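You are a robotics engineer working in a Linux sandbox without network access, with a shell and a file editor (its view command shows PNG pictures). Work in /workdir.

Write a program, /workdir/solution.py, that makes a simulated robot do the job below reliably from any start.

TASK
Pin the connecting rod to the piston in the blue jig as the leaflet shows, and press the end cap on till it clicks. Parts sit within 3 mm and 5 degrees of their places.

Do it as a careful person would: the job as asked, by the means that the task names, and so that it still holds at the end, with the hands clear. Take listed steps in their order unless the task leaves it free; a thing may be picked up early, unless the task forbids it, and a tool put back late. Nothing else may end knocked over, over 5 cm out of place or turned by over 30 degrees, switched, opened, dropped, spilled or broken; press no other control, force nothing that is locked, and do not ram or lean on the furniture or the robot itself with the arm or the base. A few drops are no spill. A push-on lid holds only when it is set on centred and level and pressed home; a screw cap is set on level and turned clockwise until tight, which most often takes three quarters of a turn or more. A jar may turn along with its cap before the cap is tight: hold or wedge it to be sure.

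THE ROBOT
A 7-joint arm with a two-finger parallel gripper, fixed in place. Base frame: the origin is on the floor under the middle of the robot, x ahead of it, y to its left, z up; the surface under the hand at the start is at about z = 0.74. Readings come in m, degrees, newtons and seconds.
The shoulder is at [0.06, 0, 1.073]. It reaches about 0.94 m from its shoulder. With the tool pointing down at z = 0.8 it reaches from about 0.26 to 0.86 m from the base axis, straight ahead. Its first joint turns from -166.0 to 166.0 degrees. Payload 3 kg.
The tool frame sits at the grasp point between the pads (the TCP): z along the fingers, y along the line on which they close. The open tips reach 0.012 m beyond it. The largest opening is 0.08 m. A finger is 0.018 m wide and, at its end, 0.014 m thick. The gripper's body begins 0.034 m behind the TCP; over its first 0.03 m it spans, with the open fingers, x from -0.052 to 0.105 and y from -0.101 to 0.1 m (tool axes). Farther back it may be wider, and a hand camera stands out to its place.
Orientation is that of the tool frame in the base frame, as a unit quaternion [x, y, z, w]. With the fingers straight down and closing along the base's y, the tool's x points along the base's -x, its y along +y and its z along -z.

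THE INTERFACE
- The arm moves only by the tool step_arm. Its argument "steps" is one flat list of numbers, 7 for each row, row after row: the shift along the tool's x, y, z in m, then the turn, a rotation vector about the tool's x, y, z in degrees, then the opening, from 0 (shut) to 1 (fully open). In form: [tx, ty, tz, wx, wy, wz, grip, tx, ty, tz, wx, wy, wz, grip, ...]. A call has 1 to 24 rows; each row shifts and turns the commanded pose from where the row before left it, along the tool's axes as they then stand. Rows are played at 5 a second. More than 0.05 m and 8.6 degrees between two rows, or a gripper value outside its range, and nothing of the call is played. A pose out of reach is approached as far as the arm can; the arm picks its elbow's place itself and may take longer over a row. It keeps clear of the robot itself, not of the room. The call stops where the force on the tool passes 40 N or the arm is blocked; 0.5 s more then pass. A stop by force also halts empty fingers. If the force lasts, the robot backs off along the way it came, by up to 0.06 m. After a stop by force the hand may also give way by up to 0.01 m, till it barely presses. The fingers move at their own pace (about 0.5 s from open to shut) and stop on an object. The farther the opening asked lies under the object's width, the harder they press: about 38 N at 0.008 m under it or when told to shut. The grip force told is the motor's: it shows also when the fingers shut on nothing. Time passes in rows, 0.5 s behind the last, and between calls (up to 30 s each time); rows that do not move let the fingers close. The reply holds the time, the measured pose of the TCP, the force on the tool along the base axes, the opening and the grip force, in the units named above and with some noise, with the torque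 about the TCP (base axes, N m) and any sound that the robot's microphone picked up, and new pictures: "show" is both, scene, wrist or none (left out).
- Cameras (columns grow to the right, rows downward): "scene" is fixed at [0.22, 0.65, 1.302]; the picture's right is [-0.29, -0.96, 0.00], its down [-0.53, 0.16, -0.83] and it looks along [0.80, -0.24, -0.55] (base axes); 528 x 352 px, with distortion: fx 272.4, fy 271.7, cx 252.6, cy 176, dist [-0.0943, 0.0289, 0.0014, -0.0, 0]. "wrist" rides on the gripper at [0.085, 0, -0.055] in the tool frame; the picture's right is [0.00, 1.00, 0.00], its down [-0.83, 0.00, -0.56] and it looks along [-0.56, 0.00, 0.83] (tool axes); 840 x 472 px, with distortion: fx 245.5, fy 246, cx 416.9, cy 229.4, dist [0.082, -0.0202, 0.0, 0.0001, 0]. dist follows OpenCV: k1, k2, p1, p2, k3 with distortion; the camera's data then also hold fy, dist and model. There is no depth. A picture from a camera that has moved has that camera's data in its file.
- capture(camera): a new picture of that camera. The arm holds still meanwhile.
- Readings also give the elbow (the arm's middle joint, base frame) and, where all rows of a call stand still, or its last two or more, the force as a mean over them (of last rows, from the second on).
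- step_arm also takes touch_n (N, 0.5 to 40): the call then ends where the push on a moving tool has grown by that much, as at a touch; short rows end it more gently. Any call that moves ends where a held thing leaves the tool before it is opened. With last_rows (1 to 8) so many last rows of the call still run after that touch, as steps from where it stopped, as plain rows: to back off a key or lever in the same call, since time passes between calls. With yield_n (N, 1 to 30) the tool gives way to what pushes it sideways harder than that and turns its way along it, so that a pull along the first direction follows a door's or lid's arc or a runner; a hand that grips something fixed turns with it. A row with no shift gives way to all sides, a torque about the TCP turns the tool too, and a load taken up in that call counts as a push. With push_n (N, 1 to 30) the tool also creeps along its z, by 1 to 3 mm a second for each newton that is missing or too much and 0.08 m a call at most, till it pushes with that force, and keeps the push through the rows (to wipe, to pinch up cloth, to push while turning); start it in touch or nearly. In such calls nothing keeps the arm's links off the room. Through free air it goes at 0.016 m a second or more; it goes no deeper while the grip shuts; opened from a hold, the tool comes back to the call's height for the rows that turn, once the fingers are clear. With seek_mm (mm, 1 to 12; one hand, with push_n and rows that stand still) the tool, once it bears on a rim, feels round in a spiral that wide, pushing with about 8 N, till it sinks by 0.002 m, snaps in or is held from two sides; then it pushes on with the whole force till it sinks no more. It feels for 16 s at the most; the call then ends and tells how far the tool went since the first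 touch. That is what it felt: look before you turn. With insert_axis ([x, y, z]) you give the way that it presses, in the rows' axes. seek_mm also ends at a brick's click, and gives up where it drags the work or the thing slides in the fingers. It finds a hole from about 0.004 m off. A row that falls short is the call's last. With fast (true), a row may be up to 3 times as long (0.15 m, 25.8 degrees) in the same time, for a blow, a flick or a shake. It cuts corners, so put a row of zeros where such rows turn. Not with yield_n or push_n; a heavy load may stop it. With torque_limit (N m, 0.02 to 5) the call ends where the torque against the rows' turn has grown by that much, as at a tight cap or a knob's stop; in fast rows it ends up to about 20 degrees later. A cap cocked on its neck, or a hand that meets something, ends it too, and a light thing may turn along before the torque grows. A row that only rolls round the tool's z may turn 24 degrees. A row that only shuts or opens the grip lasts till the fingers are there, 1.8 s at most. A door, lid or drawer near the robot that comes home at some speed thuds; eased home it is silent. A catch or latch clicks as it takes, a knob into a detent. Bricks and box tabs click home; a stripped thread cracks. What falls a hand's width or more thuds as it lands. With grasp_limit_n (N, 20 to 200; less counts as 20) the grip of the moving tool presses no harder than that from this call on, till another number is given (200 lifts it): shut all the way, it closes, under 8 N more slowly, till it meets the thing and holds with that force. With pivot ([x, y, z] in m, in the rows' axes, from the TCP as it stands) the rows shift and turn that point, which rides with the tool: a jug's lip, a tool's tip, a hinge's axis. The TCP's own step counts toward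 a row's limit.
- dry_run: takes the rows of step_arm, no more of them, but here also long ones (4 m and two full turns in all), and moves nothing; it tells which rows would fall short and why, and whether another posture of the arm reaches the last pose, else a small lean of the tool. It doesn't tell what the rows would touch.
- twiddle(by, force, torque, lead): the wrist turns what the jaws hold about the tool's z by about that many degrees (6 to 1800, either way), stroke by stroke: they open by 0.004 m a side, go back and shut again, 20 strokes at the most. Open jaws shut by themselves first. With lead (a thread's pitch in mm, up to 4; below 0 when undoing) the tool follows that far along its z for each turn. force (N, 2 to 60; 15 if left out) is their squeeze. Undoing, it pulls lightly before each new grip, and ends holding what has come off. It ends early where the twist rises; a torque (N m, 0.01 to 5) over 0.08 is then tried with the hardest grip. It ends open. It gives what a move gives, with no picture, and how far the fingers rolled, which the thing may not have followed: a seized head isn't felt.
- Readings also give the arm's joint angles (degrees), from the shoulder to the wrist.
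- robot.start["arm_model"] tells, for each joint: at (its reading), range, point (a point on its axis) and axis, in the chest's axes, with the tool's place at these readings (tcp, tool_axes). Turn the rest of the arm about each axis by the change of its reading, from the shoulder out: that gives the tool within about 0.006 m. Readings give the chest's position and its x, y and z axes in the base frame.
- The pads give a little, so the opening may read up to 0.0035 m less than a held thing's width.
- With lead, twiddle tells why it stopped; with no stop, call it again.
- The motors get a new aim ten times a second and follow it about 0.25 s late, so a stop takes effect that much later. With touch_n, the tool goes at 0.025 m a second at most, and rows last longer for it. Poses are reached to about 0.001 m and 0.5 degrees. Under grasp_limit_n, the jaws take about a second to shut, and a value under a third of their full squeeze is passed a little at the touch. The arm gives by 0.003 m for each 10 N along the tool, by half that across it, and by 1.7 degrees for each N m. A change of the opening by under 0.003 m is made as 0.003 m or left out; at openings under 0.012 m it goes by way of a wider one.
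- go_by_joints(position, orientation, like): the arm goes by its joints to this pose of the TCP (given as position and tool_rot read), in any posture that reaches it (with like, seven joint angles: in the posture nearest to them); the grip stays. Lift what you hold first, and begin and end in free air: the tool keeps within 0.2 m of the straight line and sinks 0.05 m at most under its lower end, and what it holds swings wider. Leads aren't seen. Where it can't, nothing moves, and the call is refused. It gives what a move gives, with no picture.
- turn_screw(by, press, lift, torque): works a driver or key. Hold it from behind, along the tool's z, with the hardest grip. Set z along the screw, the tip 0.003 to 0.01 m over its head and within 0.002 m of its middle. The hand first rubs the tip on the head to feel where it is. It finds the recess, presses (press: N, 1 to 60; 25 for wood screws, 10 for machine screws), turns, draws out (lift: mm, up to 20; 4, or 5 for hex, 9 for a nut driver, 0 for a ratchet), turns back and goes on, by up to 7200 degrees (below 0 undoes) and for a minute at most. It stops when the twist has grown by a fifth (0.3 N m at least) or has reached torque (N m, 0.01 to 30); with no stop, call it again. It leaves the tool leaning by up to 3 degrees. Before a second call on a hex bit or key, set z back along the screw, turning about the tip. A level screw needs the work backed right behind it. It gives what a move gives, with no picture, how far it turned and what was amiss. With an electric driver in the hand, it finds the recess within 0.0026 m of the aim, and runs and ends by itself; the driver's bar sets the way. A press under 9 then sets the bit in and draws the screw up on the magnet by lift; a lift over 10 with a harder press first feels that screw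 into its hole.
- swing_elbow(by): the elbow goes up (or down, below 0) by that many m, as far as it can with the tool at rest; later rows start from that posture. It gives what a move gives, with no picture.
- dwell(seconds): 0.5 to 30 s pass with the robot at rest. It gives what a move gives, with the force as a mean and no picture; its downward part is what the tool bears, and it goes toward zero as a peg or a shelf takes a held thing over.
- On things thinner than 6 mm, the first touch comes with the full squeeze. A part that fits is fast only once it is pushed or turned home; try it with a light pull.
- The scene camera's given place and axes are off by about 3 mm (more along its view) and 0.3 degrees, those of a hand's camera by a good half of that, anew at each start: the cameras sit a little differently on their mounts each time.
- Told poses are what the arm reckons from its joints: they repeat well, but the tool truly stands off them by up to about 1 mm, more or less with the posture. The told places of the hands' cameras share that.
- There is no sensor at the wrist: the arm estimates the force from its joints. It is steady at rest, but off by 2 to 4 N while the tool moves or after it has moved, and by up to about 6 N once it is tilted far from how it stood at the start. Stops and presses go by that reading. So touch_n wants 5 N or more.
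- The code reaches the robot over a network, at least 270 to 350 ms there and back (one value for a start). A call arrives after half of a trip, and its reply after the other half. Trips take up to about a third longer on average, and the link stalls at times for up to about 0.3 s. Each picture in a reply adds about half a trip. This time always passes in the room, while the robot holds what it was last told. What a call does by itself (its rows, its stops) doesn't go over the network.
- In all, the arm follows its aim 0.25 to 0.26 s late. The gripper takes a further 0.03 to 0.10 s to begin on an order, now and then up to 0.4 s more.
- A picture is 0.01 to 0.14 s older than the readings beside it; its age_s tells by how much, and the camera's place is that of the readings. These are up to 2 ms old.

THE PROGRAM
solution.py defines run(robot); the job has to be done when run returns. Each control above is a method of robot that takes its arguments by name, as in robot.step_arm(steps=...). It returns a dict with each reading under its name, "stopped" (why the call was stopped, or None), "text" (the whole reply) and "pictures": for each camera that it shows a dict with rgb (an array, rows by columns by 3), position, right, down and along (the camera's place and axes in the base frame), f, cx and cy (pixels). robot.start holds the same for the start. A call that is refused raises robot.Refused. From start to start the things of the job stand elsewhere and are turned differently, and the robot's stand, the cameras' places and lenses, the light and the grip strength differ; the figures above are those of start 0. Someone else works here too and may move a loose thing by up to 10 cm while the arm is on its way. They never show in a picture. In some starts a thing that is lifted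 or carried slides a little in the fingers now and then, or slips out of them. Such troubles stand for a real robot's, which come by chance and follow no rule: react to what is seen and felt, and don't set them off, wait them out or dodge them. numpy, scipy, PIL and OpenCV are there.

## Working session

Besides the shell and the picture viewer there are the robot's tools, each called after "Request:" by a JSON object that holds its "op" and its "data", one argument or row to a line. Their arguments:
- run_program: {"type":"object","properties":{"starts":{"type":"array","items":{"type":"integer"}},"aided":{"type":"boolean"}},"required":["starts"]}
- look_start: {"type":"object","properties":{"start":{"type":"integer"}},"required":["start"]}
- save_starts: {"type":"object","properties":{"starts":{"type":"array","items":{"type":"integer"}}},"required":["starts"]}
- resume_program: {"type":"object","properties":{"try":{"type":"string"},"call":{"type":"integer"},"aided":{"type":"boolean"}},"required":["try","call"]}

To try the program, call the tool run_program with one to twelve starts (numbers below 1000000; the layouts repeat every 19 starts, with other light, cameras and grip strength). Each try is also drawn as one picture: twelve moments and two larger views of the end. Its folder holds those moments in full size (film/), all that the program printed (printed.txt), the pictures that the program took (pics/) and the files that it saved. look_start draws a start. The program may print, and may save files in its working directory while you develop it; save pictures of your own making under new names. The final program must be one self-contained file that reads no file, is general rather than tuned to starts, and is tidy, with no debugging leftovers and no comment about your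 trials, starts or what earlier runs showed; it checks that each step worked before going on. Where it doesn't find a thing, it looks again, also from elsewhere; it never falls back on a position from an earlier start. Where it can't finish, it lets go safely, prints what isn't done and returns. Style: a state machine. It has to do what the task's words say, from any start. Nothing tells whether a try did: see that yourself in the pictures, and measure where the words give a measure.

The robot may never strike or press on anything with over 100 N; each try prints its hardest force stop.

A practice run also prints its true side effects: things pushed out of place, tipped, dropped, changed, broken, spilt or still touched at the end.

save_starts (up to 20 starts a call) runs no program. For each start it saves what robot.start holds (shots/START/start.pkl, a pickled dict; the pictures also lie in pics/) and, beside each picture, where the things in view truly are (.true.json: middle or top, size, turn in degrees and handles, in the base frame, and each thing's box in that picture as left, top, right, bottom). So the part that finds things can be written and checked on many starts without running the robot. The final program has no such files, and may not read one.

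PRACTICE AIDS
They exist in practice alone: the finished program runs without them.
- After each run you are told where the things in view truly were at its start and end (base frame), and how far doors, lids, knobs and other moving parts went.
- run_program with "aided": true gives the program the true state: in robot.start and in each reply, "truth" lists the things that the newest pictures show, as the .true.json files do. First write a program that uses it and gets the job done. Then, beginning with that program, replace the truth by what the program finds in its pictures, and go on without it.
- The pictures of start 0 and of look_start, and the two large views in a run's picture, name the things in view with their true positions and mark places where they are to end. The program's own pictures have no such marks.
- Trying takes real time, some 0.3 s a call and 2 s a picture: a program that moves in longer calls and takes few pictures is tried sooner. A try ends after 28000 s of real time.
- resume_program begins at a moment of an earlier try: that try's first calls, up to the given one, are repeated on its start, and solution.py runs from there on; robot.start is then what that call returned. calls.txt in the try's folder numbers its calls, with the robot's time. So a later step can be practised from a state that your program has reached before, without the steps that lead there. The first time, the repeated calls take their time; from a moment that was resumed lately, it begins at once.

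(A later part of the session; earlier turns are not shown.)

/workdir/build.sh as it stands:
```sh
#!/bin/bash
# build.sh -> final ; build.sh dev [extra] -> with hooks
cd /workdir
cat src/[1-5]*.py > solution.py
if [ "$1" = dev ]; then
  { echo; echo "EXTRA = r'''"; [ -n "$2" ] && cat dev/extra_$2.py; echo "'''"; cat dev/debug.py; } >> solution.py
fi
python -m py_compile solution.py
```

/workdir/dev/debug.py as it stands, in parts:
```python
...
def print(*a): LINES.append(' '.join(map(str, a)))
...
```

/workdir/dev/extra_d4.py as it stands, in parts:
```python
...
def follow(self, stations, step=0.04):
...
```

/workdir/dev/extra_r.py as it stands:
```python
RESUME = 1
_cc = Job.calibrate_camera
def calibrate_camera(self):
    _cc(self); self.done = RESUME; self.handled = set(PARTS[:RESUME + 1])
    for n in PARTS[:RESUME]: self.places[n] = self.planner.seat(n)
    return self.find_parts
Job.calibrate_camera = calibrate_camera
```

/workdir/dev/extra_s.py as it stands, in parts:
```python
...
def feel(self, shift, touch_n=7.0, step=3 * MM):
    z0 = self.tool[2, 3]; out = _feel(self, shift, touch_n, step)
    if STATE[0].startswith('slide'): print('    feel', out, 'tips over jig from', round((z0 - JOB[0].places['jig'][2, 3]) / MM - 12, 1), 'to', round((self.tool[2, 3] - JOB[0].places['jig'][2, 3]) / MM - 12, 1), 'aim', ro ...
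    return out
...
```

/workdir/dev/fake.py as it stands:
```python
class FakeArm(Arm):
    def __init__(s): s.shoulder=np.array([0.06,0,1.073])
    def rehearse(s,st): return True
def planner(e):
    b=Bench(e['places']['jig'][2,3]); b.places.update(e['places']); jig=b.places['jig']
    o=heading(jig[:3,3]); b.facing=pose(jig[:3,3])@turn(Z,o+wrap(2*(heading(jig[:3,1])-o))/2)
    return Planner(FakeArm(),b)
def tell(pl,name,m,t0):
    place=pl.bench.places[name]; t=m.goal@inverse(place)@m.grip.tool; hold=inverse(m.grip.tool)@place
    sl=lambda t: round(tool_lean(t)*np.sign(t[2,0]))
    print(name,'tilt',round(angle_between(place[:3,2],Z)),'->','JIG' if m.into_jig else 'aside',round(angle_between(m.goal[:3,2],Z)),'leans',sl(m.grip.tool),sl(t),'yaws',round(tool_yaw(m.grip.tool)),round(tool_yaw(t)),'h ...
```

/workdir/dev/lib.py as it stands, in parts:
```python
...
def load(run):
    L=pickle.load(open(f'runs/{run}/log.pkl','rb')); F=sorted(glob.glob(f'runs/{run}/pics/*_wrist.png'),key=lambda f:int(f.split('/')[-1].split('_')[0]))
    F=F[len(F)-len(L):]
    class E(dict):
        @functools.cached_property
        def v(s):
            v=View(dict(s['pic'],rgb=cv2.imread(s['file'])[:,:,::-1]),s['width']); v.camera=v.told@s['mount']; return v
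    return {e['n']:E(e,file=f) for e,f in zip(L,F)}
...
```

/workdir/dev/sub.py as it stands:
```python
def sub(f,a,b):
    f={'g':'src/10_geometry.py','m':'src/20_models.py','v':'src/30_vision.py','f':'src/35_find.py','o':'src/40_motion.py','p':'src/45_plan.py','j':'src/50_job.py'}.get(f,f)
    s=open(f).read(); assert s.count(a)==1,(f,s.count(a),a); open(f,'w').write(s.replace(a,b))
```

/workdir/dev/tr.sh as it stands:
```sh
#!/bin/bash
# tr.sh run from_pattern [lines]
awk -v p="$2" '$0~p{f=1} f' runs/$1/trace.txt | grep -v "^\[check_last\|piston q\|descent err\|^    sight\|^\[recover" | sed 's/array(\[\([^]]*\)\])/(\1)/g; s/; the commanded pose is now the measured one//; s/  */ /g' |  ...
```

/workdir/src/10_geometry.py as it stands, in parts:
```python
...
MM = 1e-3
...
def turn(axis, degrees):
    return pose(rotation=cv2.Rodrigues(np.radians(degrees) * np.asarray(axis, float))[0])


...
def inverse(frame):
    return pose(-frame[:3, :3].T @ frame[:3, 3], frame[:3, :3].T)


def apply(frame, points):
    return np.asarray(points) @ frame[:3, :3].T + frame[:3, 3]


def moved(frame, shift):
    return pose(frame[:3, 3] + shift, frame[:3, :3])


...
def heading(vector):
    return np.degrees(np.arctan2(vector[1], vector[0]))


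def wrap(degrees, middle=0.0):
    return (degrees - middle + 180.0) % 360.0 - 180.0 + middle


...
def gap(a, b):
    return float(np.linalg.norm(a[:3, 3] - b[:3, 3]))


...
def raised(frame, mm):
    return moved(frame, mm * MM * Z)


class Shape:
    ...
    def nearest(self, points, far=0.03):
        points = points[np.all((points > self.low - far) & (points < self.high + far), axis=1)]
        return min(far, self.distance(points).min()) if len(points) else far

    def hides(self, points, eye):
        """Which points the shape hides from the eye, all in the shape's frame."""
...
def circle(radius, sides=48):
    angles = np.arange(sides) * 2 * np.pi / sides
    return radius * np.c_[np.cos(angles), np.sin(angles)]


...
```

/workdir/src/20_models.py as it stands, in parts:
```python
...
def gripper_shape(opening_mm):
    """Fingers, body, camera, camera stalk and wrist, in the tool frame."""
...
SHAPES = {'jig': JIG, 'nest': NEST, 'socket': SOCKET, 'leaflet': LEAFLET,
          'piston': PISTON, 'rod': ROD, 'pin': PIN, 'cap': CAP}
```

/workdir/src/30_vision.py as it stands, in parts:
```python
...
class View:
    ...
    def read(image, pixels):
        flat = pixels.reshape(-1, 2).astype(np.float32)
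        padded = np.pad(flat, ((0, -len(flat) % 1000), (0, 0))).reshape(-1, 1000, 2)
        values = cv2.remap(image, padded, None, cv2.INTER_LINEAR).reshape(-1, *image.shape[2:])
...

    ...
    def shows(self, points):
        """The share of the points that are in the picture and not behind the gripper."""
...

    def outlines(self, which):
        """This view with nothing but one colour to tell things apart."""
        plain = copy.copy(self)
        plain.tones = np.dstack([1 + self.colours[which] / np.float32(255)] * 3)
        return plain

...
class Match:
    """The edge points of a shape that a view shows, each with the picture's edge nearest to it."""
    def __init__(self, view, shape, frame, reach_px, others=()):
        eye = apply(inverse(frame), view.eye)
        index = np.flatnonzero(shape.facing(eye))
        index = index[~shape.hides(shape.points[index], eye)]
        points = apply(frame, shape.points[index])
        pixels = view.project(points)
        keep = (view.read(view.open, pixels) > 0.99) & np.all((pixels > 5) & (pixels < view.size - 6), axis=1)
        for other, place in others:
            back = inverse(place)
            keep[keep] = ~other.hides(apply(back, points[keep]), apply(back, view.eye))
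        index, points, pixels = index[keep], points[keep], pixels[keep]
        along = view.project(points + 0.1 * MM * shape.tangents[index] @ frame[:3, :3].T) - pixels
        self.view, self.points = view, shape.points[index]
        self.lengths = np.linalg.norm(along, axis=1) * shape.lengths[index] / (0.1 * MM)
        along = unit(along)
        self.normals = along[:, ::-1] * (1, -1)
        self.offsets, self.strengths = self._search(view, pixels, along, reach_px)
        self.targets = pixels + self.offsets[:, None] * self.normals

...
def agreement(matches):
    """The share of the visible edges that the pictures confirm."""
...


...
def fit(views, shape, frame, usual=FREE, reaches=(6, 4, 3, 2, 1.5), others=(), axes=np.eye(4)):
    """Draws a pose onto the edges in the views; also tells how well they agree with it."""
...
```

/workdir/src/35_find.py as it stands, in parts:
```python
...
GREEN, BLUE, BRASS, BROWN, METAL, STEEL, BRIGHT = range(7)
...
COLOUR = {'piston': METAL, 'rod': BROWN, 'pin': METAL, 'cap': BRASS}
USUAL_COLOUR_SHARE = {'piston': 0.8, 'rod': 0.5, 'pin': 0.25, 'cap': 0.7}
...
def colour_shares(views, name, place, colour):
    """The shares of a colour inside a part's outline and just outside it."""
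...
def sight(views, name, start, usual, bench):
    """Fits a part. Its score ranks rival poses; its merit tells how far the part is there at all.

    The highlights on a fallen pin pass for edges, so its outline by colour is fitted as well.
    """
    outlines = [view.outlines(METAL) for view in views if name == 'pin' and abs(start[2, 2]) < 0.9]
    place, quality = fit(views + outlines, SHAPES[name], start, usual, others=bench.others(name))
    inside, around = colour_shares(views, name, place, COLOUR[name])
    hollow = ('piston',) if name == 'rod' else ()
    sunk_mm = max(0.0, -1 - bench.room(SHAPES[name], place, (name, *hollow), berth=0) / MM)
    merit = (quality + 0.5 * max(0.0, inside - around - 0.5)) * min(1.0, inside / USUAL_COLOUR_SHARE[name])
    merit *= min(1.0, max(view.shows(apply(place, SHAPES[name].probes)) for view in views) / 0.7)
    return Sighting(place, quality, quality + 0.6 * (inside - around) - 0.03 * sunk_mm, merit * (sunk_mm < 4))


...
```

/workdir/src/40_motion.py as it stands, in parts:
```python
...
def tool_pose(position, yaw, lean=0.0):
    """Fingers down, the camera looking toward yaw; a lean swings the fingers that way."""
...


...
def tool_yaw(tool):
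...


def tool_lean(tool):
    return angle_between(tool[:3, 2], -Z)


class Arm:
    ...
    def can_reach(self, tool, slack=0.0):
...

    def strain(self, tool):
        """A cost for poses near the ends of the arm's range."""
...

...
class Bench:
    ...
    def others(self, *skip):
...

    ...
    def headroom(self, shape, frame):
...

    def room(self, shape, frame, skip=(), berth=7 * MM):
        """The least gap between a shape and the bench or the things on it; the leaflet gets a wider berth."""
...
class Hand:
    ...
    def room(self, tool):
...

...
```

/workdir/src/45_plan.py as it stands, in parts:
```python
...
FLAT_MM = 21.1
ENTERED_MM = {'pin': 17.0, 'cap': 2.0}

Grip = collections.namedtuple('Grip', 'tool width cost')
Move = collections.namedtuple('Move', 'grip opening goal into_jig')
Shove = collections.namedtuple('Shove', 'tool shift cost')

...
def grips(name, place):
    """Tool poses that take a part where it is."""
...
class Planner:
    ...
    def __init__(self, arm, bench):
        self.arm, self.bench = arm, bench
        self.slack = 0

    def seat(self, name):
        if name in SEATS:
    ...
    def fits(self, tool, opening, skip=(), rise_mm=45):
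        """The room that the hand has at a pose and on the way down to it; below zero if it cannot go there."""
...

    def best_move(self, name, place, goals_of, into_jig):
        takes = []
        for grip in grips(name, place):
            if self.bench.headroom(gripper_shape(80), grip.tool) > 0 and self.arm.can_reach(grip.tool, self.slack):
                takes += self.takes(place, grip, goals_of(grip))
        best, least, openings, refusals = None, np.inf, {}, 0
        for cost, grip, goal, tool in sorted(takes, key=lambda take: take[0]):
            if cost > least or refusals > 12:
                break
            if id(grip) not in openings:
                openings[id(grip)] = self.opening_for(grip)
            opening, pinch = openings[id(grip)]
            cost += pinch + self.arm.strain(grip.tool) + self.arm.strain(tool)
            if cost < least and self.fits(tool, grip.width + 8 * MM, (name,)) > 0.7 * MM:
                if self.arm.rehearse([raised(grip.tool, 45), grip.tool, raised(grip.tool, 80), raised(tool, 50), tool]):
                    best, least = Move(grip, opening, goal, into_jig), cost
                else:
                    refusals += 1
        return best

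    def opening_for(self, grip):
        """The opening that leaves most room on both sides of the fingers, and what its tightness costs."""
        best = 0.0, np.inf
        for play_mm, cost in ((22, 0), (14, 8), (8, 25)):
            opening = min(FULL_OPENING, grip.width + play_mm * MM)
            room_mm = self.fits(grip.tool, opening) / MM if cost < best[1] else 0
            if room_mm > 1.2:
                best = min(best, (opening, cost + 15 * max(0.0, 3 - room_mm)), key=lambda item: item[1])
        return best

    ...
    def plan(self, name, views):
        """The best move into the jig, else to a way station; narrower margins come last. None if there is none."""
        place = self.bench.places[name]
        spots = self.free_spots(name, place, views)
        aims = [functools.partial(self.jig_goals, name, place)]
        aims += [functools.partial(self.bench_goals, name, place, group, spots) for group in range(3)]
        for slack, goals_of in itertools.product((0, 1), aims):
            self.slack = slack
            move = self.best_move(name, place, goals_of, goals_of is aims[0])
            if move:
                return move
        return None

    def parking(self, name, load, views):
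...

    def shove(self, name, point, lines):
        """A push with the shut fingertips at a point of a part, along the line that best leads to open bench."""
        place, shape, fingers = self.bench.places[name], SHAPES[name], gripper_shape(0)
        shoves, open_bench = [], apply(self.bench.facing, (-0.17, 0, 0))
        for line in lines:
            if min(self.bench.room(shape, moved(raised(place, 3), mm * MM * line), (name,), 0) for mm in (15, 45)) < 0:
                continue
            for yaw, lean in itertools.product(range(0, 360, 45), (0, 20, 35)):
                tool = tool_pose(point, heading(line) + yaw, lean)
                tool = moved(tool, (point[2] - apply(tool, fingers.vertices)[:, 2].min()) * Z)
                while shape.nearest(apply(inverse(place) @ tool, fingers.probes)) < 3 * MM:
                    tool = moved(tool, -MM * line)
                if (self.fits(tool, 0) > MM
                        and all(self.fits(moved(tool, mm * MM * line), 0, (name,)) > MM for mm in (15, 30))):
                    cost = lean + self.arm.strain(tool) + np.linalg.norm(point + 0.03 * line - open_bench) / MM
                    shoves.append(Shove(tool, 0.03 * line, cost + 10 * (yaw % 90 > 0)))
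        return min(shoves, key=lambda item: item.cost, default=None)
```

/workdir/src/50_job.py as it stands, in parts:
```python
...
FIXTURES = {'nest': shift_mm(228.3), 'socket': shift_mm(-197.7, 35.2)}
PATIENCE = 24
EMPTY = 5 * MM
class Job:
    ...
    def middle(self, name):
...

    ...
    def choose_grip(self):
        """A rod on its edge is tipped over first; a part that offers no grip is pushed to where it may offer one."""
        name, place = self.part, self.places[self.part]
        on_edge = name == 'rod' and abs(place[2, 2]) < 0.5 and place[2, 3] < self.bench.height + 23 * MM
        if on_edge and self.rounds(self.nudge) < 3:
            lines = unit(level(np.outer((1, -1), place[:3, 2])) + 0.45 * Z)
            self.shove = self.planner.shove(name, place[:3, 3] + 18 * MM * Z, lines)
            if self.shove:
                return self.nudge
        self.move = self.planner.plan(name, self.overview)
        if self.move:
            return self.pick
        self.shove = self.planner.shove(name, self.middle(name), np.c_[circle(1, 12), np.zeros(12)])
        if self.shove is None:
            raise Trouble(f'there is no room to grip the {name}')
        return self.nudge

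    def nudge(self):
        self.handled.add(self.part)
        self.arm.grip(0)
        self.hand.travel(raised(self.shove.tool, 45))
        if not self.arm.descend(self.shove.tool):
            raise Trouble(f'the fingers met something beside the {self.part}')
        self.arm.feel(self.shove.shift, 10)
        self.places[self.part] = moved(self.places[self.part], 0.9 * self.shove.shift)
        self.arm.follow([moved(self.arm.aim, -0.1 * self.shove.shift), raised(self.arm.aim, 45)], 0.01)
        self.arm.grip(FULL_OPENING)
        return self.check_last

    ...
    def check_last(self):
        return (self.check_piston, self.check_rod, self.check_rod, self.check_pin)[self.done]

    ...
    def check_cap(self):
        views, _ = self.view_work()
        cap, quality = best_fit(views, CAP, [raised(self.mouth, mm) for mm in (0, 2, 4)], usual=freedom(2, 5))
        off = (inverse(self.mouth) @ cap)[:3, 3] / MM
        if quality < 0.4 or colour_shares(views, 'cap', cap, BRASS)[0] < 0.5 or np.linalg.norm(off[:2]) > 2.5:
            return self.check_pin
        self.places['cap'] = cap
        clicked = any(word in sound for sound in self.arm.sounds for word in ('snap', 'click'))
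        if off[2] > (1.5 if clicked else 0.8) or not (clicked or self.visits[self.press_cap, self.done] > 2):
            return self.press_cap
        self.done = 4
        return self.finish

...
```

```bash
cd /workdir && cat > dev/x.py <<'E'
exec(open('dev/sub.py').read())
sub('v','''    def outlines(self, which):''','''    def sees(self, points, others):
        """Which points none of the other things hides."""
        seen = np.ones(len(points), bool)
        for shape, place in others:
            back = inverse(place)
            seen[seen] = ~shape.hides(apply(back, points[seen]), apply(back, self.eye))
        return seen

    def outlines(self, which):''')
sub('v','''        for other, place in others:
            back = inverse(place)
            keep[keep] = ~other.hides(apply(back, points[keep]), apply(back, view.eye))
''','''        keep[keep] = view.sees(points[keep], others)
''')
sub('f','''    outlines = [view.outlines(METAL) for view in views if name == 'pin' and abs(start[2, 2]) < 0.9]
    place, quality = fit(views + outlines, SHAPES[name], start, usual, others=bench.others(name))
    inside, around = colour_shares(views, name, place, COLOUR[name])
    hollow = ('piston',) if name == 'rod' else ()
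    sunk_mm = max(0.0, -1 - bench.room(SHAPES[name], place, (name, *hollow), berth=0) / MM)
    merit = (quality + 0.5 * max(0.0, inside - around - 0.5)) * min(1.0, inside / USUAL_COLOUR_SHARE[name])
    merit *= min(1.0, max(view.shows(apply(place, SHAPES[name].probes)) for view in views) / 0.7)
''','''    shape, others = SHAPES[name], bench.others(name)
    outlines = [view.outlines(METAL) for view in views if name == 'pin' and abs(start[2, 2]) < 0.9]
    place, quality = fit(views + outlines, shape, start, usual, others=others)
    plain = agreement([Match(view, shape, place, 2.0, others) for view in views]) if outlines else quality
    inside, around = colour_shares(views, name, place, COLOUR[name])
    hollow = ('piston',) if name == 'rod' else ()
    sunk_mm = max(0.0, -1 - bench.room(shape, place, (name, *hollow), berth=0) / MM)
    probes = apply(place, shape.probes[::3])
    in_sight = max(min(1.0, view.shows(probes) / 0.7, view.sees(probes, others).mean() / 0.4) for view in views)
    merit = max(quality + 0.5 * max(0.0, inside - around - 0.5), plain)
    merit *= in_sight * min(1.0, inside / USUAL_COLOUR_SHARE[name])
''')
sub('p',"""Shove = collections.namedtuple('Shove', 'tool shift cost')""","""Shove = collections.namedtuple('Shove', 'tool thrust shift')""")
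sub('p','''        self.slack = 0

''','''        self.slack, self.openings, self.shoves = 0, {}, []

''')
sub('p','''    def best_move(self, name, place, goals_of, into_jig):
        takes = []
        for grip in grips(name, place):
            if self.bench.headroom(gripper_shape(80), grip.tool) > 0 and self.arm.can_reach(grip.tool, self.slack):
                takes += self.takes(place, grip, goals_of(grip))
        best, least, openings, refusals = None, np.inf, {}, 0
        for cost, grip, goal, tool in sorted(takes, key=lambda take: take[0]):
            if cost > least or refusals > 12:
                break
            if id(grip) not in openings:
                openings[id(grip)] = self.opening_for(grip)
            opening, pinch = openings[id(grip)]
''','''    def best_move(self, name, takes, into_jig):
        best, least, refusals = None, np.inf, 0
        for cost, grip, goal, tool in sorted(takes, key=lambda take: take[0]):
            if cost > least or refusals > 12:
                break
            if id(grip) not in self.openings:
                self.openings[id(grip)] = self.opening_for(grip)
            opening, pinch = self.openings[id(grip)]
''')
sub('p','''        for slack, goals_of in itertools.product((0, 1), aims):
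            self.slack = slack
            move = self.best_move(name, place, goals_of, goals_of is aims[0])
            if move:
                return move
        return None
''','''        for slack in (0, 1):
            self.slack, self.openings = slack, {}
            usable = [grip for grip in grips(name, place)
                      if self.bench.headroom(gripper_shape(80), grip.tool) > 0 and self.arm.can_reach(grip.tool, slack)]
            for goals_of in aims:
                takes = [take for grip in usable for take in self.takes(place, grip, goals_of(grip))]
                move = self.best_move(name, takes, goals_of is aims[0])
                if move:
                    return move
                usable = [grip for grip in usable if self.openings.get(id(grip)) != NO_OPENING]
        return None
''')
sub('p',"        best = 0.0, np.inf\n","        best = NO_OPENING\n")
sub('p',"""ENTERED_MM = {'pin': 17.0, 'cap': 2.0}
""","""ENTERED_MM = {'pin': 17.0, 'cap': 2.0}
NO_OPENING = 0.0, np.inf
""")
s=open('src/45_plan.py').read()
i=s.index('    def shove(self')
s=s[:i]+'''    def shove_options(self, name, point, lines):
        """Pushes from behind and drags on top along the free lines, each with a cost; the best lead to open bench."""
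        lifted, open_bench = raised(self.bench.places[name], 3), apply(self.bench.facing, (-0.17, 0, 0))
        for line in lines:
            if min(self.bench.room(SHAPES[name], moved(lifted, mm * MM * line), (name,), 0) for mm in (15, 45)) > -MM:
                thrusts = [(line, 0)] if line[2] > 0.1 else [(line, 0), (-Z, 15)]
                for (thrust, cost), yaw, lean, aside in itertools.product(
                        thrusts, range(0, 360, 45), (0, 20, 35), (0, -6, 6)):
                    tool = tool_pose(point + aside * MM * np.cross(Z, line), heading(line) + yaw, lean)
                    cost += lean + 2 * abs(aside) + 10 * (yaw % 90 > 0) + self.arm.strain(tool)
                    yield cost + np.linalg.norm(point + 0.03 * line - open_bench) / MM, tool, thrust, line

    def shove(self, name, point, lines):
        """The best way, not yet tried, to move a part with the shut fingertips; None if there is none."""
        place, fingers = self.bench.places[name], gripper_shape(0)
        for _, tool, thrust, line in sorted(self.shove_options(name, point, lines), key=lambda option: option[0]):
            tool = moved(tool, (point[2] - apply(tool, fingers.vertices)[:, 2].min()) * Z)
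            while SHAPES[name].nearest(apply(inverse(place) @ tool, fingers.probes)) < 3 * MM:
                tool = moved(tool, -MM * thrust)
            tried = any(gap(tool, old.tool) < 8 * MM and line @ old.shift > 0.025 for old in self.shoves)
            stroke = (moved(tool, mm * MM * line + 4 * MM * thrust) for mm in (0, 15, 30))
            if not tried and self.fits(tool, 0) > MM and all(self.fits(step, 0, (name,)) > MM for step in stroke):
                self.shoves.append(Shove(tool, thrust, 0.03 * line))
                return self.shoves[-1]
        return None


'''
open('src/45_plan.py','w').write(s)
sub('j','''        self.shove = self.planner.shove(name, self.middle(name), np.c_[circle(1, 12), np.zeros(12)])
''','''        lines = [(turn(Z, yaw) @ self.places['jig'])[:3, 0] for yaw in range(0, 360, 30)]
        self.shove = self.planner.shove(name, self.middle(name), lines)
''')
sub('j','''        self.arm.feel(self.shove.shift, 10)
''','''        if self.arm.feel(7 * MM * self.shove.thrust, 6, 1 * MM):
            self.arm.follow([moved(self.arm.aim, 1.5 * MM * self.shove.thrust)])
        self.arm.feel(self.shove.shift, 10)
''')
sub('j','''        self.arm.follow([moved(self.arm.aim, -0.1 * self.shove.shift), raised(self.arm.aim, 45)], 0.01)
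''','''        self.arm.follow([moved(self.arm.aim, -3 * MM * self.shove.thrust), raised(self.arm.aim, 45)], 0.01)
''')
sub('j','PATIENCE = 24','PATIENCE = 40')
sub('j','self.check_rod, self.check_rod, self.check_pin)[self.done]','self.check_rod, self.check_rod, self.check_cap)[self.done]')
sub('j','''np.linalg.norm(off[:2]) > 2.5:
            return self.check_pin
''','''np.linalg.norm(off[:2]) > 2.5:
            hides_pin = colour_shares(views, 'cap', self.mouth, BRASS)[0] > 0.1
            return self.locate if hides_pin else self.check_pin
''')
E
python dev/x.py && cat > dev/x.py <<'E'
exec(open('dev/lib.py').read()); exec(open('dev/fake.py').read())
for run,n,name in (('031_start60',419,'cap'),('031_start63',470,'cap'),('031_start64',356,'pin')):
    L=load(run); n=min(k for k in L if k>=n); e=L[n]; pl=planner(e); t0=time.time()
    views=[x.v for k,x in L.items() if x['state'].startswith('survey')][-10:]
    if run=='031_start64': pl.bench.places['pin']=L[360]['places']['pin']
    m=pl.plan(name,views); print(run,'plan',m is not None,round(time.time()-t0)); t0=time.time()
    jig=pl.bench.places['jig']; P=pl.bench.places[name]; mid=apply(P,SHAPES[name].middle)
    print(' part in jig',apply(inverse(jig),mid)/MM)
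    for k in range(4):
        s=pl.shove(name,mid,[(turn(Z,y)@jig)[:3,0] for y in range(0,360,30)])
        if s is None: print('none'); break
        print('  tool',apply(inverse(jig),s.tool[:3,3])/MM,'yaw',round(wrap(tool_yaw(s.tool)-heading(jig[:3,0]))),'lean',round(tool_lean(s.tool)),'thrust',(s.thrust@jig[:3,:3]).round(2),'shift',(s.shift@jig[:3,:3]/MM).round(),round(time.time()-t0,1))
E
python dev/x.py
```

```text
031_start60 plan False 46
 part in jig [ 5.3639 21.5581 36.6436]
  tool [ 5.368  21.5151 56.6435] yaw 90 lean 0 thrust [-0.  0. -1.] shift [ 0. 30.  0.] 0.3
  tool [ 5.368  21.5151 56.6435] yaw -75 lean 0 thrust [-0.  0. -1.] shift [-26.  15.   0.] 1.5
  tool [ 2.368  26.7112 56.6553] yaw -60 lean 0 thrust [-0.  0. -1.] shift [26. 15.  0.] 2.9
none
031_start63 plan False 17
 part in jig [-60.8595  35.1012  22.4991]
  tool [-85.863   41.0777  34.5109] yaw 90 lean 0 thrust [1. 0. 0.] shift [30.  0.  0.] 0.9
  tool [-60.8672  35.0496  48.8536] yaw 90 lean 20 thrust [ 0.  0. -1.] shift [ 0. 30.  0.] 2.1
  tool [-60.8668  41.0522  47.5108] yaw 90 lean 0 thrust [ 0.  0. -1.] shift [30.  0.  0.] 3.5
  tool [-60.8668  41.0522  47.5108] yaw -90 lean 0 thrust [ 0.  0. -1.] shift [-30.   0.  -0.] 5.9
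031_start64 plan False 4
 part in jig [  71.2274 -217.2791    6.668 ]
  tool [  71.2579 -217.3521   31.6599] yaw -90 lean 35 thrust [-0.  0. -1.] shift [ 0. 30.  0.] 0.2
  tool [ 107.2456 -217.3226   21.5719] yaw -90 lean 35 thrust [-1. -0.  0.] shift [-30.  -0.   0.] 0.5
  tool [  71.2579 -217.3521   31.6599] yaw -75 lean 35 thrust [-0.  0. -1.] shift [-26.  15.   0.] 0.8
  tool [  35.2457 -217.3229   21.6599] yaw -90 lean 35 thrust [ 1. -0. -0.] shift [30. -0. -0.] 1.1
```

```bash
cd /workdir && sed -i 's/^RESUME = .*/RESUME = 3/; s/    return self.find_parts/    self.find_parts(); return self.check_last/' dev/extra_r.py && ./build.sh dev r && sed -n 410,416p runs/031_start60/calls.txt | cut -c1-150; sed -n 462,467p runs/031_start63/calls.txt | cut -c1-150;  sed -n 350,353p runs/031_start62/calls.txt | cut -c1-150
```

```text
410 810.4 s capture
411 812.0 s step_arm
412 812.4 s capture
413 844.1 s step_arm
414 845.9 s step_arm
415 847.4 s step_arm
416 848.9 s step_arm
462 915.8 s step_arm
463 916.1 s capture
464 934.0 s step_arm
465 935.8 s step_arm
466 937.3 s step_arm
467 939.0 s step_arm
350 858.5 s step_arm
351 860.4 s step_arm
352 862.2 s step_arm
353 865.3 s step_arm
```

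Request:
{"op": "resume_program", "data": {
  "try": "031_start60",
  "call": 415,
  "aided": true
}}

```text
start 60: the program ran to its end; ended at 1278 s after 197 calls; force stops 0; side effects: none; picture: runs/032_start60/film.png
truly, at the start (base frame, m): piston middle [0.781, 0.231, 0.765], turned 43.0 degrees; connecting rod middle [0.735, -0.081, 0.748], turned 35.0 degrees; piston pin middle [0.507, 0.232, 0.758], turned -16.0 degrees; end cap middle [0.52, -0.054, 0.745], turned -79.0 degrees
truly, at the end (base frame, m): piston middle [0.636, 0.185, 0.78], turned -90.0 degrees; connecting rod middle [0.635, 0.132, 0.779], turned -90.0 degrees; end cap middle [0.636, 0.18, 0.803], turned -3.0 degrees; leaflet middle [0.947, 0.119, 0.873], turned -94.0 degrees
survey nudge survey nudge set_aside recover set_aside set_cap press_cap
peak MB 374 cpu 158
set_aside: SLIP
Done: the rod is pinned to the piston and the end cap is home.
```

Request:
{"op": "resume_program", "data": {
  "try": "031_start63",
  "call": 466,
  "aided": true
}}

```text
start 63: the program ran to its end; ended at 1276 s after 167 calls; force stops 0; side effects: none; picture: runs/033_start63/film.png
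truly, at the start (base frame, m): piston middle [0.709, 0.147, 0.765], turned 4.0 degrees; connecting rod middle [0.388, -0.091, 0.748], turned -172.0 degrees; piston pin middle [0.679, 0.074, 0.758], turned -14.0 degrees
truly, at the end (base frame, m): piston middle [0.585, 0.135, 0.78], turned -90.0 degrees; connecting rod middle [0.585, 0.082, 0.779], turned -90.0 degrees; end cap middle [0.586, 0.129, 0.803], turned -124.0 degrees; leaflet middle [0.899, 0.124, 0.873], turned -98.0 degrees
survey nudge survey nudge set_aside recover set_cap press_cap
peak MB 365 cpu 65
set_aside: SLIP
Done: the rod is pinned to the piston and the end cap is home.
```

Request:
{"op": "resume_program", "data": {
  "try": "031_start62",
  "call": 352,
  "aided": true
}}

```text
start 62: the program ran to its end; ended at 945 s after 39 calls; force stops 0; side effects: none; picture: runs/034_start62/film.png
truly, at the start (base frame, m): piston middle [0.738, 0.239, 0.765], turned -18.0 degrees; connecting rod middle [0.429, 0.115, 0.748], turned 142.0 degrees; piston pin middle [0.476, -0.001, 0.758], turned -50.0 degrees; end cap middle [0.415, -0.08, 0.745], turned 172.0 degrees
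truly, at the end (base frame, m): piston middle [0.586, 0.185, 0.78], turned -90.0 degrees; connecting rod middle [0.585, 0.132, 0.779], turned -90.0 degrees; end cap middle [0.586, 0.18, 0.802], turned -159.0 degrees; leaflet middle [0.884, 0.222, 0.873], turned -87.0 degrees
survey press_cap
peak MB 374 cpu 12
Done: the rod is pinned to the piston and the end cap is home.
```

```bash
cd /workdir && dev/tr.sh 032_start60 'choose_grip' 75;  dev/tr.sh 033_start63 'choose_grip' 75
```

```text
[choose_grip:cap] #36 t=920.5
 cpu 52.2
[nudge:cap] #36 t=920.5
 #41 t=965.0 {'touch_n': 6} STOP stopped in row 7: touch [0.6129, 0.1371, 0.7939] [-0.5, 0.1, 1.9] 0.0 
 #43 t=967.7 {'touch_n': 10} STOP stopped in row 3: touch [0.6107, 0.1377, 0.7938] [-0.8, -1.8, 4.3] 0.0 
[check_cap:cap] #45 t=972.1
 colour_shares [0.91 0.05]
 colour_shares [0. 0.]
 off seat [-42.82 48.99 -24.35 0.41 -0.88 150.84] -> check_pin
[check_pin:cap] #49 t=979.7
 pin_end [15.75 1. ]
 off seat [-0. -0. -0.85 0. 0. 0. ] -> locate
[locate:cap] #53 t=983.9
 recognise_again [(0.3, 0.3, 0. ), (0.37, 0.37, 0. ), (0.6 , 0.42, 0. ), (0.36, 0.36, 0. ), (0.32, 0.32, 0. )]
 leads []
[locate:cap] #57 t=988.5
[survey:cap] #57 t=988.5
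[find_parts:cap] #77 t=1028.5
 leads [(613., 138., 775.)]
 cpu 10.0
 cap [613. 137.65 775.9 ] tilt 0.4 yaw -30 err [ 0. -1.35 -0.1 ] 0
[locate:cap] #77 t=1028.5
 recognise_again [(0.86, 1.39, 1.05), (0.72, 0.65, 0. ), ( 0. , -0.03, 0. ), (0.86, 1.39, 1.05), (0.87, 1.4 , 1.06)]
 cap [613.21 137.7 775.34] tilt 1.0 yaw 152 err [ 0.21 -1.3 -0.66] 0
[choose_grip:cap] #81 t=1044.5
 cpu 52.0
[nudge:cap] #81 t=1044.5
 #86 t=1084.4 {'touch_n': 6} STOP stopped in row 5: touch [0.613, 0.1387, 0.7938] [-0.3, 0.0, 2.1] 0.0 
 #88 t=1088.8 {'touch_n': 10} [0.5983, 0.1134, 0.7922] [0.7, -0.3, -0.1] 0.0 
[check_cap:cap] #90 t=1093.1
 colour_shares [0.92 0.05]
 colour_shares [0. 0.]
 off seat [-65.49 35.63 -24.82 -0.3 0.28 62.02] -> check_pin
[check_pin:cap] #94 t=1096.9
 pin_end [15.75 1. ]
 off seat [ 0. 0. -0.85 0. 0. 0. ] -> locate
[locate:cap] #98 t=1101.5
 recognise_again [(0.34, 0.51, 0.17), (0.56, 0.69, 0. ), (0.65, 0.73, 0. ), (0.8 , 1.23, 0.91), (0.54, 1. , 0.67)]
 cap [601.54 110.24 761.28] tilt 90.1 yaw -9 err [ 0.54 -0.76 -0.72] 90
[choose_grip:cap] #102 t=1106.2
 move aside open 41 w 19 pick yaw/lean -2 8 goal [445.32 135.77 757.18] 109 52
[pick:cap] #104 t=1106.2
[lift:cap] #111 t=1121.2
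 held #113 q 0.88 at [-5.45 0.09 13.66] SLID [ 0.18 0.09 3.22 -0. 1.95 -0. ] w 17.4
[set_aside:cap] #113 t=1123.1
 route [[-43.0, -20.0, 66.0, -2], [-192.0, 5.0, 42.0, 109]]
 #114 t=1130.7 {} STOP stopped in row 23: the held thing left the tool [0.4457, 0.1365, 0.7818] [-1.3, 0.4, 2.9] 0.0 
set_aside: a move was cut short (stopped in row 23: the held thing left the tool)
[check_cap:cap] #117 t=1136.1
 colour_shares [0.92 0.06]
 colour_shares [0. 0.]
 off seat [ -48.9 188.44 -53.13 40.99 7.39 -156.59] -> check_pin
[check_pin:cap] #121 t=1143.3
 pin_end [15.75 1. ]
 off seat [-0. -0. -0.85 0. 0. 0. ] -> locate
[locate:cap] #125 t=1149.1
 recognise_again [(0.08, 0.08, 0. ), (0.32, 0.32, 0.11)]
 leads [(437., 160., 746.)]
 cap [437.05 159.77 744.86] tilt 179.9 yaw 180 err [ 0.05 -1.23 -0.14] 180
[locate:cap] #129 t=1154.3
 recognise_again [(0.81, 1.36, 1.02), (0.82, 1.38, 1.03)]
 cap [437.13 159.7 744.56] tilt 179.8 yaw 179 err [ 0.13 -1.3 -0.44] 180
[choose_grip:cap] #133 t=1160.0
 move aside open 41 w 19 pick yaw/lean 120 52 goal [450.05 121.81 755.37] 109 26
[pick:cap] #134 t=1160.0
[lift:cap] #141 t=1177.9
 held #143 q 0.92 at [-4.41 -0.21 8.21] change [ 0.18 -0.22 -0.17 -0.05 0.04 -0.06] w 17.4
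[set_aside:cap] #143 t=1179.8
 route [[-202.0, 32.0, 50.0, 120], [-187.0, -8.0, 40.0, 109]]
 held #145 q 0.86 at [-4.3 -0.21 8.24] change [ 0.3 -0.22 -0.14 -0.05 -0.17 -0.06] w 17.4
 route [[-187.0, -8.0, 40.0, 109], [-187.0, -8.0, 35.0, 109]]
 #147 t=1189.6 {'touch_n': 6} STOP stopped in row 12: touch [0.4509, 0.1229, 0.7556] [-0.3, -0.9, 1.1] 0.0174 
 short 0.32
[check_cap:cap] #150 t=1195.0
 #152 t=1202.5 {'position': [0.5369058940673538, 0.13116667500267848, 1.0199024967667658], 'orientation': [-0.1336746172711074, 0.9910252755088657, 0.0, 0.0], 'like': [15.36397282869271, 0, 
[choose_grip:cap] #34 t=1000.2
 cpu 11.5
[nudge:cap] #34 t=1000.2
 #40 t=1028.8 {'touch_n': 6} [0.5443, 0.004, 0.774] [1.2, 0.2, -1.8] 0.0 
 #41 t=1031.6 {'touch_n': 10} [0.5448, 0.0338, 0.7741] [0.6, -1.0, 0.3] 0.0 
[check_cap:cap] #43 t=1035.9
 colour_shares [0.91 0.08]
 colour_shares [0. 0.]
 off seat [-81.76 34.64 -38.1 -46.57 80.36 40.13] -> check_pin
[check_pin:cap] #48 t=1045.1
 pin_end [15.5 1. ]
 off seat [ 0. -0. -1.1 0. 0. 0. ] -> locate
[locate:cap] #52 t=1049.4
 recognise_again [(0.49, 0.71, 0.39), (0.58, 0.65, 0. ), (0.49, 0.64, 0. ), (0.38, 0.55, 0.2 ), (0.41, 0.58, 0.18)]
 leads []
[locate:cap] #56 t=1055.3
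[survey:cap] #56 t=1055.3
[find_parts:cap] #76 t=1091.8
 leads [(551., 53., 761.)]
 cap [550.49 53.85 760.69] tilt 90.1 yaw -40 err [ 0.49 -1.15 -0.31] 90
[locate:cap] #76 t=1091.8
 recognise_again [(0.74, 1.19, 0.86), (0.42, 0.67, 0.34), (0.53, 0.71, 0. ), (0.39, 0.48, 0.16), (0.4 , 0.57, 0.2 )]
 cap [550.49 53.85 760.82] tilt 90.1 yaw -36 err [ 0.49 -1.15 -0.18] 90
[choose_grip:cap] #80 t=1104.7
 cpu 14.4
[nudge:cap] #80 t=1104.7
 #85 t=1134.5 {'touch_n': 6} STOP stopped in row 7: touch [0.5449, 0.0551, 0.7831] [0.2, 0.1, -0.5] 0.0 
 #87 t=1138.6 {'touch_n': 10} [0.5438, 0.0844, 0.7811] [0.0, -2.7, -0.3] 0.0 
[check_cap:cap] #89 t=1142.9
 #91 t=1151.5 {'position': [0.48200412961042305, 0.08077912364454007, 1.0199145528511178], 'orientation': [-0.09442414104543832, 0.9955320595479741, 0.0, 0.0], 'like': [10.83635307109499, 0,
 colour_shares [0.91 0.08]
 colour_shares [0. 0.]
 off seat [-48.88 34.65 -38.52 -34.17 85.69 35.55] -> check_pin
[check_pin:cap] #95 t=1155.8
 pin_end [15.5 1. ]
 off seat [ 0. 0. -1.1 0. 0. 0. ] -> locate
[locate:cap] #99 t=1160.0
 recognise_again [(0.34, 0.25, 0.02), (0.7 , 1.22, 0.88), (0.7 , 1.22, 0.88), (0.4 , 0.62, 0.29), (0.41, 0.56, 0.28)]
 cap [541.99 68.01 757.3 ] tilt 179.3 yaw 178 err [-0.01 -0.99 0.3 ] 180
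[choose_grip:cap] #103 t=1165.7
 move aside open 41 w 19 pick yaw/lean 15 0 goal [395.06 196.86 752.55] 121 0
[pick:cap] #105 t=1165.7
[lift:cap] #112 t=1184.3
 held #114 q 0.81 at [-5.74 0.09 8.5 ] change [-0.19 0.1 -0.24 -0.13 0.1 0. ] w 17.5
[set_aside:cap] #114 t=1186.2
 route [[-45.0, -13.0, 61.0, 15], [-187.0, 115.0, 39.0, 121]]
 #115 t=1190.5 {} STOP stopped in row 15: the held thing left the tool [0.4032, 0.1885, 0.7814] [-0.1, 0.5, -0.9] 0.0 
set_aside: a move was cut short (stopped in row 15: the held thing left the tool)
[check_cap:cap] #118 t=1195.8
 colour_shares [0.91 0.08]
 colour_shares [0. 0.]
 off seat [ 63.45 184.36 -55.23 12.59 -178.99 -1.21] -> check_pin
[check_pin:cap] #122 t=1201.8
 pin_end [15.75 1. ]
 off seat [ 0. -0. -0.85 0. 0. 0. ] -> locate
[locate:cap] #126 t=1206.0
 recognise_again [(0.09, 0.09, 0. ), (0.22, 0.2 , 0. )]
 leads [(393., 160., 744.)]
 cap [393.33 160.42 744.22] tilt 0.1 yaw -2 err [ 0.33 -0.58 -0.78] 0
[locate:cap] #130 t=1210.9
 recognise_again [(0.77, 1.32, 0.98), (0.79, 1.34, 1. )]
 cap [393.24 160.53 744.13] tilt 0.0 yaw 3 err [ 0.24 -0.47 -0.87] 0
[choose_grip:cap] #134 t=1216.4
 move JIG open 41 w 19 pick yaw/lean 105 0 goal [585.11 128.8 814.06] 90 0
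[pick:cap] #135 t=1216.4
[lift:cap] #142 t=1230.9
 held #144 q 0.76 at [ 0.4 0.09 10.47] change [ 0.03 0.09 -0.21 -0.02 -0.29 -0. ] w 17.7
[set_cap:cap] #144 t=1232.8
 route [[-189.0, 79.0, 49.0, 105], [-189.0, 79.0, 49.0, 105], [-67.0, 49.0, 90.0, 90], [3.0, 49.0, 90.0, 90]]
 held #146 q 0.68 at [ 0.43 0.32 10.38] change [ 0.03 0.23 -0.08 0.02 0.3 0. ] w 17.7 | vs seat [ 0.32 0.13 19.54 -0.98 1.07 -102.6 ]
 held #148 q 0.74 at [ 0.54 0.2 10.29] change [ 0.11 -0.12 -0.09 -0.03 0.02 0. ] w 17.7 | vs seat [ -0.33 -0.16 7.12 -0.73 1.58 -102.1 ]
 #149 t=1242.0 {'touch_n': 6} [0.5854, 0.13, 0.8135] [-0.8, 0.1, 1.8] 0.0177 
 short -0.17
[check_cap:cap] #152 t=1247.4
 colour_shares [0.79 0.07]
```

```bash
cd /workdir && python - <<'E'
exec(open('dev/sub.py').read())
sub('j','self.arm.feel(self.shove.shift, 10)','self.arm.feel(self.shove.shift, 15)')
E
./build.sh dev d4
```

```text
(no output)
```

Request:
{"op": "run_program", "data": {
  "starts": [68,69,70,71,72,73],
  "aided": true
}}

```text
start 68: the program ran to its end; ended at 1030 s after 499 calls; force stops 0; side effects: none; picture: runs/035_start68/film.png
truly, at the start (base frame, m): piston middle [0.772, 0.266, 0.765], turned 24.0 degrees; connecting rod middle [0.704, 0.047, 0.748], turned -30.0 degrees; piston pin middle [0.46, -0.038, 0.758], turned 27.0 degrees; end cap middle [0.452, 0.188, 0.745], turned -35.0 degrees
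truly, at the end (base frame, m): piston middle [0.586, 0.235, 0.78], turned -90.0 degrees; connecting rod middle [0.585, 0.181, 0.779], turned -90.0 degrees; end cap middle [0.585, 0.23, 0.803], turned 71.0 degrees; leaflet middle [0.933, 0.203, 0.873], turned -91.0 degrees
survey lay_piston recover set_aside lay_piston lay_rod slide_rod insert_pin recover survey set_aside recover set_aside insert_pin recover set_aside set_aside insert_pin recover insert_pin set_cap recover set_cap recover set_cap press_cap
peak MB 374 cpu 252
lay_piston: SLIP
DROPPED pin 9 of 13 at [  2.47  21.09 103.48]
insert_pin: dropped on purpose
set_aside: SLIP
DROPPED pin 11 of 12 at [ 46.74   0.   110.18]
insert_pin: dropped on purpose
insert_pin: SLIP
DROPPED cap 9 of 17 at [ 22.39 139.9   66.8 ]
set_cap: dropped on purpose
DROPPED cap 11 of 15 at [36.61 45.62 83.27]
set_cap: dropped on purpose
Done: the rod is pinned to the piston and the end cap is home.

start 69: the program ran to its end; ended at 977 s after 490 calls; force stops 0; side effects: none; picture: runs/035_start69/film.png
truly, at the start (base frame, m): piston middle [0.514, 0.133, 0.772], turned -23.0 degrees; connecting rod middle [0.752, 0.031, 0.748], turned 60.0 degrees; piston pin middle [0.511, 0.009, 0.758], turned -165.0 degrees; end cap middle [0.485, -0.057, 0.745], turned -50.0 degrees
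truly, at the end (base frame, m): piston middle [0.585, 0.185, 0.78], turned -90.0 degrees; connecting rod middle [0.585, 0.131, 0.779], turned -90.0 degrees; end cap middle [0.585, 0.18, 0.803], turned 97.0 degrees; leaflet middle [0.917, 0.106, 0.873], turned -89.0 degrees
survey lay_piston recover set_aside lay_piston lay_rod slide_rod survey lay_rod slide_rod insert_pin recover set_aside insert_pin recover insert_pin set_cap recover set_cap recover set_aside set_cap press_cap
peak MB 374 cpu 313
lay_piston: SLIP
DROPPED pin 7 of 14 at [-46.98  69.51  87.77]
insert_pin: dropped on purpose
DROPPED pin 7 of 9 at [ 47.45   0.34 110.27]
insert_pin: dropped on purpose
DROPPED cap 4 of 10 at [-23.48  60.44  73.12]
set_cap: dropped on purpose
DROPPED cap 10 of 18 at [33.07 70.2  85.82]
set_cap: dropped on purpose
Done: the rod is pinned to the piston and the end cap is home.

start 70: the program ran to its end; ended at 1288 s after 614 calls; force stops 0; side effects: none; picture: runs/035_start70/film.png
truly, at the start (base frame, m): piston middle [0.484, 0.171, 0.765], turned 144.0 degrees; connecting rod middle [0.715, 0.204, 0.748], turned -37.0 degrees; piston pin middle [0.485, -0.057, 0.758], turned -61.0 degrees; end cap middle [0.787, -0.083, 0.745], turned 90.0 degrees
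truly, at the end (base frame, m): piston middle [0.585, 0.185, 0.78], turned -90.0 degrees; connecting rod middle [0.585, 0.132, 0.779], turned -90.0 degrees; end cap middle [0.585, 0.18, 0.802], turned 169.0 degrees; leaflet middle [0.894, 0.193, 0.873], turned -92.0 degrees
survey recover lay_piston recover lay_piston lay_rod slide_rod insert_pin recover set_aside set_aside recover insert_pin recover survey survey recover set_aside insert_pin recover insert_pin set_cap recover set_cap recover set_aside set_cap press_cap
peak MB 374 cpu 399
lift: SLIP
lay_piston: SLIP
DROPPED pin 11 of 12 at [ 47.16  -0.18 110.45]
insert_pin: dropped on purpose
lift: SLIP
DROPPED pin 13 of 14 at [ 47.82  -0.46 110.05]
insert_pin: dropped on purpose
lift: SLIP
insert_pin: SLIP
DROPPED cap 8 of 19 at [-149.31  -77.47   59.95]
set_cap: dropped on purpose
DROPPED cap 17 of 29 at [-23.71 149.6   77.51]
set_cap: dropped on purpose
Done: the rod is pinned to the piston and the end cap is home.

start 71: the program ran to its end; ended at 1327 s after 469 calls; force stops 0; side effects: none; picture: runs/035_start71/film.png
truly, at the start (base frame, m): piston middle [0.531, 0.392, 0.765], turned 105.0 degrees; connecting rod middle [0.51, -0.115, 0.748], turned -32.0 degrees; piston pin middle [0.634, -0.152, 0.758], turned 179.0 degrees; end cap middle [0.767, -0.006, 0.745], turned -91.0 degrees
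truly, at the end (base frame, m): piston middle [0.635, 0.185, 0.78], turned -90.0 degrees; connecting rod middle [0.635, 0.132, 0.779], turned -91.0 degrees; end cap middle [0.767, -0.006, 0.745], turned -91.0 degrees; leaflet middle [0.967, 0.209, 0.873], turned -89.0 degrees
survey lay_piston recover lay_piston lay_rod recover lay_rod slide_rod insert_pin recover survey survey survey nudge survey recover recover recover recover
peak MB 374 cpu 844
lay_piston: SLIP
lay_rod: SLIP
DROPPED pin 10 of 15 at [-23.59   0.22 101.37]
insert_pin: dropped on purpose
choose_grip: there is no room to grip the pin
choose_grip: there is no room to grip the pin
choose_grip: there is no room to grip the pin
choose_grip: there is no room to grip the pin
Not done: the pin dropped through both, the end cap pressed home.

start 72: the program ran to its end; ended at 666 s after 313 calls; force stops 0; side effects: none; picture: runs/035_start72/film.png
truly, at the start (base frame, m): piston middle [0.595, 0.357, 0.765], turned 179.0 degrees; connecting rod middle [0.795, 0.187, 0.748], turned 155.0 degrees; piston pin middle [0.532, 0.061, 0.758], turned -158.0 degrees; end cap middle [0.647, -0.191, 0.745], turned -25.0 degrees
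truly, at the end (base frame, m): piston middle [0.686, 0.134, 0.78], turned -90.0 degrees; connecting rod middle [0.685, 0.082, 0.779], turned -90.0 degrees; end cap middle [0.686, 0.129, 0.802], turned 5.0 degrees; leaflet middle [1.002, 0.083, 0.873], turned -92.0 degrees
survey lay_piston lay_rod slide_rod insert_pin recover survey set_aside insert_pin recover set_aside set_aside insert_pin set_cap recover press_cap
peak MB 374 cpu 159
DROPPED pin 5 of 8 at [ 37.52  21.51 104.42]
insert_pin: dropped on purpose
DROPPED pin 10 of 11 at [ 46.57  -0.8  110.36]
insert_pin: dropped on purpose
DROPPED cap 14 of 15 at [47.31 -0.54 91.31]
set_cap: dropped on purpose
Done: the rod is pinned to the piston and the end cap is home.

start 73: the program ran to its end; ended at 987 s after 471 calls; force stops 0; side effects: none; picture: runs/035_start73/film.png
truly, at the start (base frame, m): piston middle [0.487, 0.211, 0.765], turned -136.0 degrees; connecting rod middle [0.71, 0.193, 0.748], turned -151.0 degrees; piston pin middle [0.638, -0.055, 0.758], turned 59.0 degrees; end cap middle [0.68, 0.048, 0.745], turned 21.0 degrees
truly, at the end (base frame, m): piston middle [0.585, 0.185, 0.78], turned -90.0 degrees; connecting rod middle [0.585, 0.132, 0.779], turned -90.0 degrees; end cap middle [0.585, 0.18, 0.802], turned 146.0 degrees; leaflet middle [0.904, 0.2, 0.873], turned -93.0 degrees
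survey lay_piston lay_rod slide_rod insert_pin recover survey set_aside set_aside insert_pin recover set_aside set_aside insert_pin set_cap recover nudge set_cap recover survey set_cap press_cap
peak MB 374 cpu 254
DROPPED pin 17 of 20 at [ 46.5   24.84 110.27]
insert_pin: dropped on purpose
DROPPED pin 7 of 12 at [ 47.51  69.99 109.82]
insert_pin: dropped on purpose
DROPPED cap 7 of 10 at [ 28.8  -12.99  88.46]
set_cap: dropped on purpose
DROPPED cap 15 of 18 at [ 37.93 -13.1   91.13]
set_cap: dropped on purpose
Done: the rod is pinned to the piston and the end cap is home.
```

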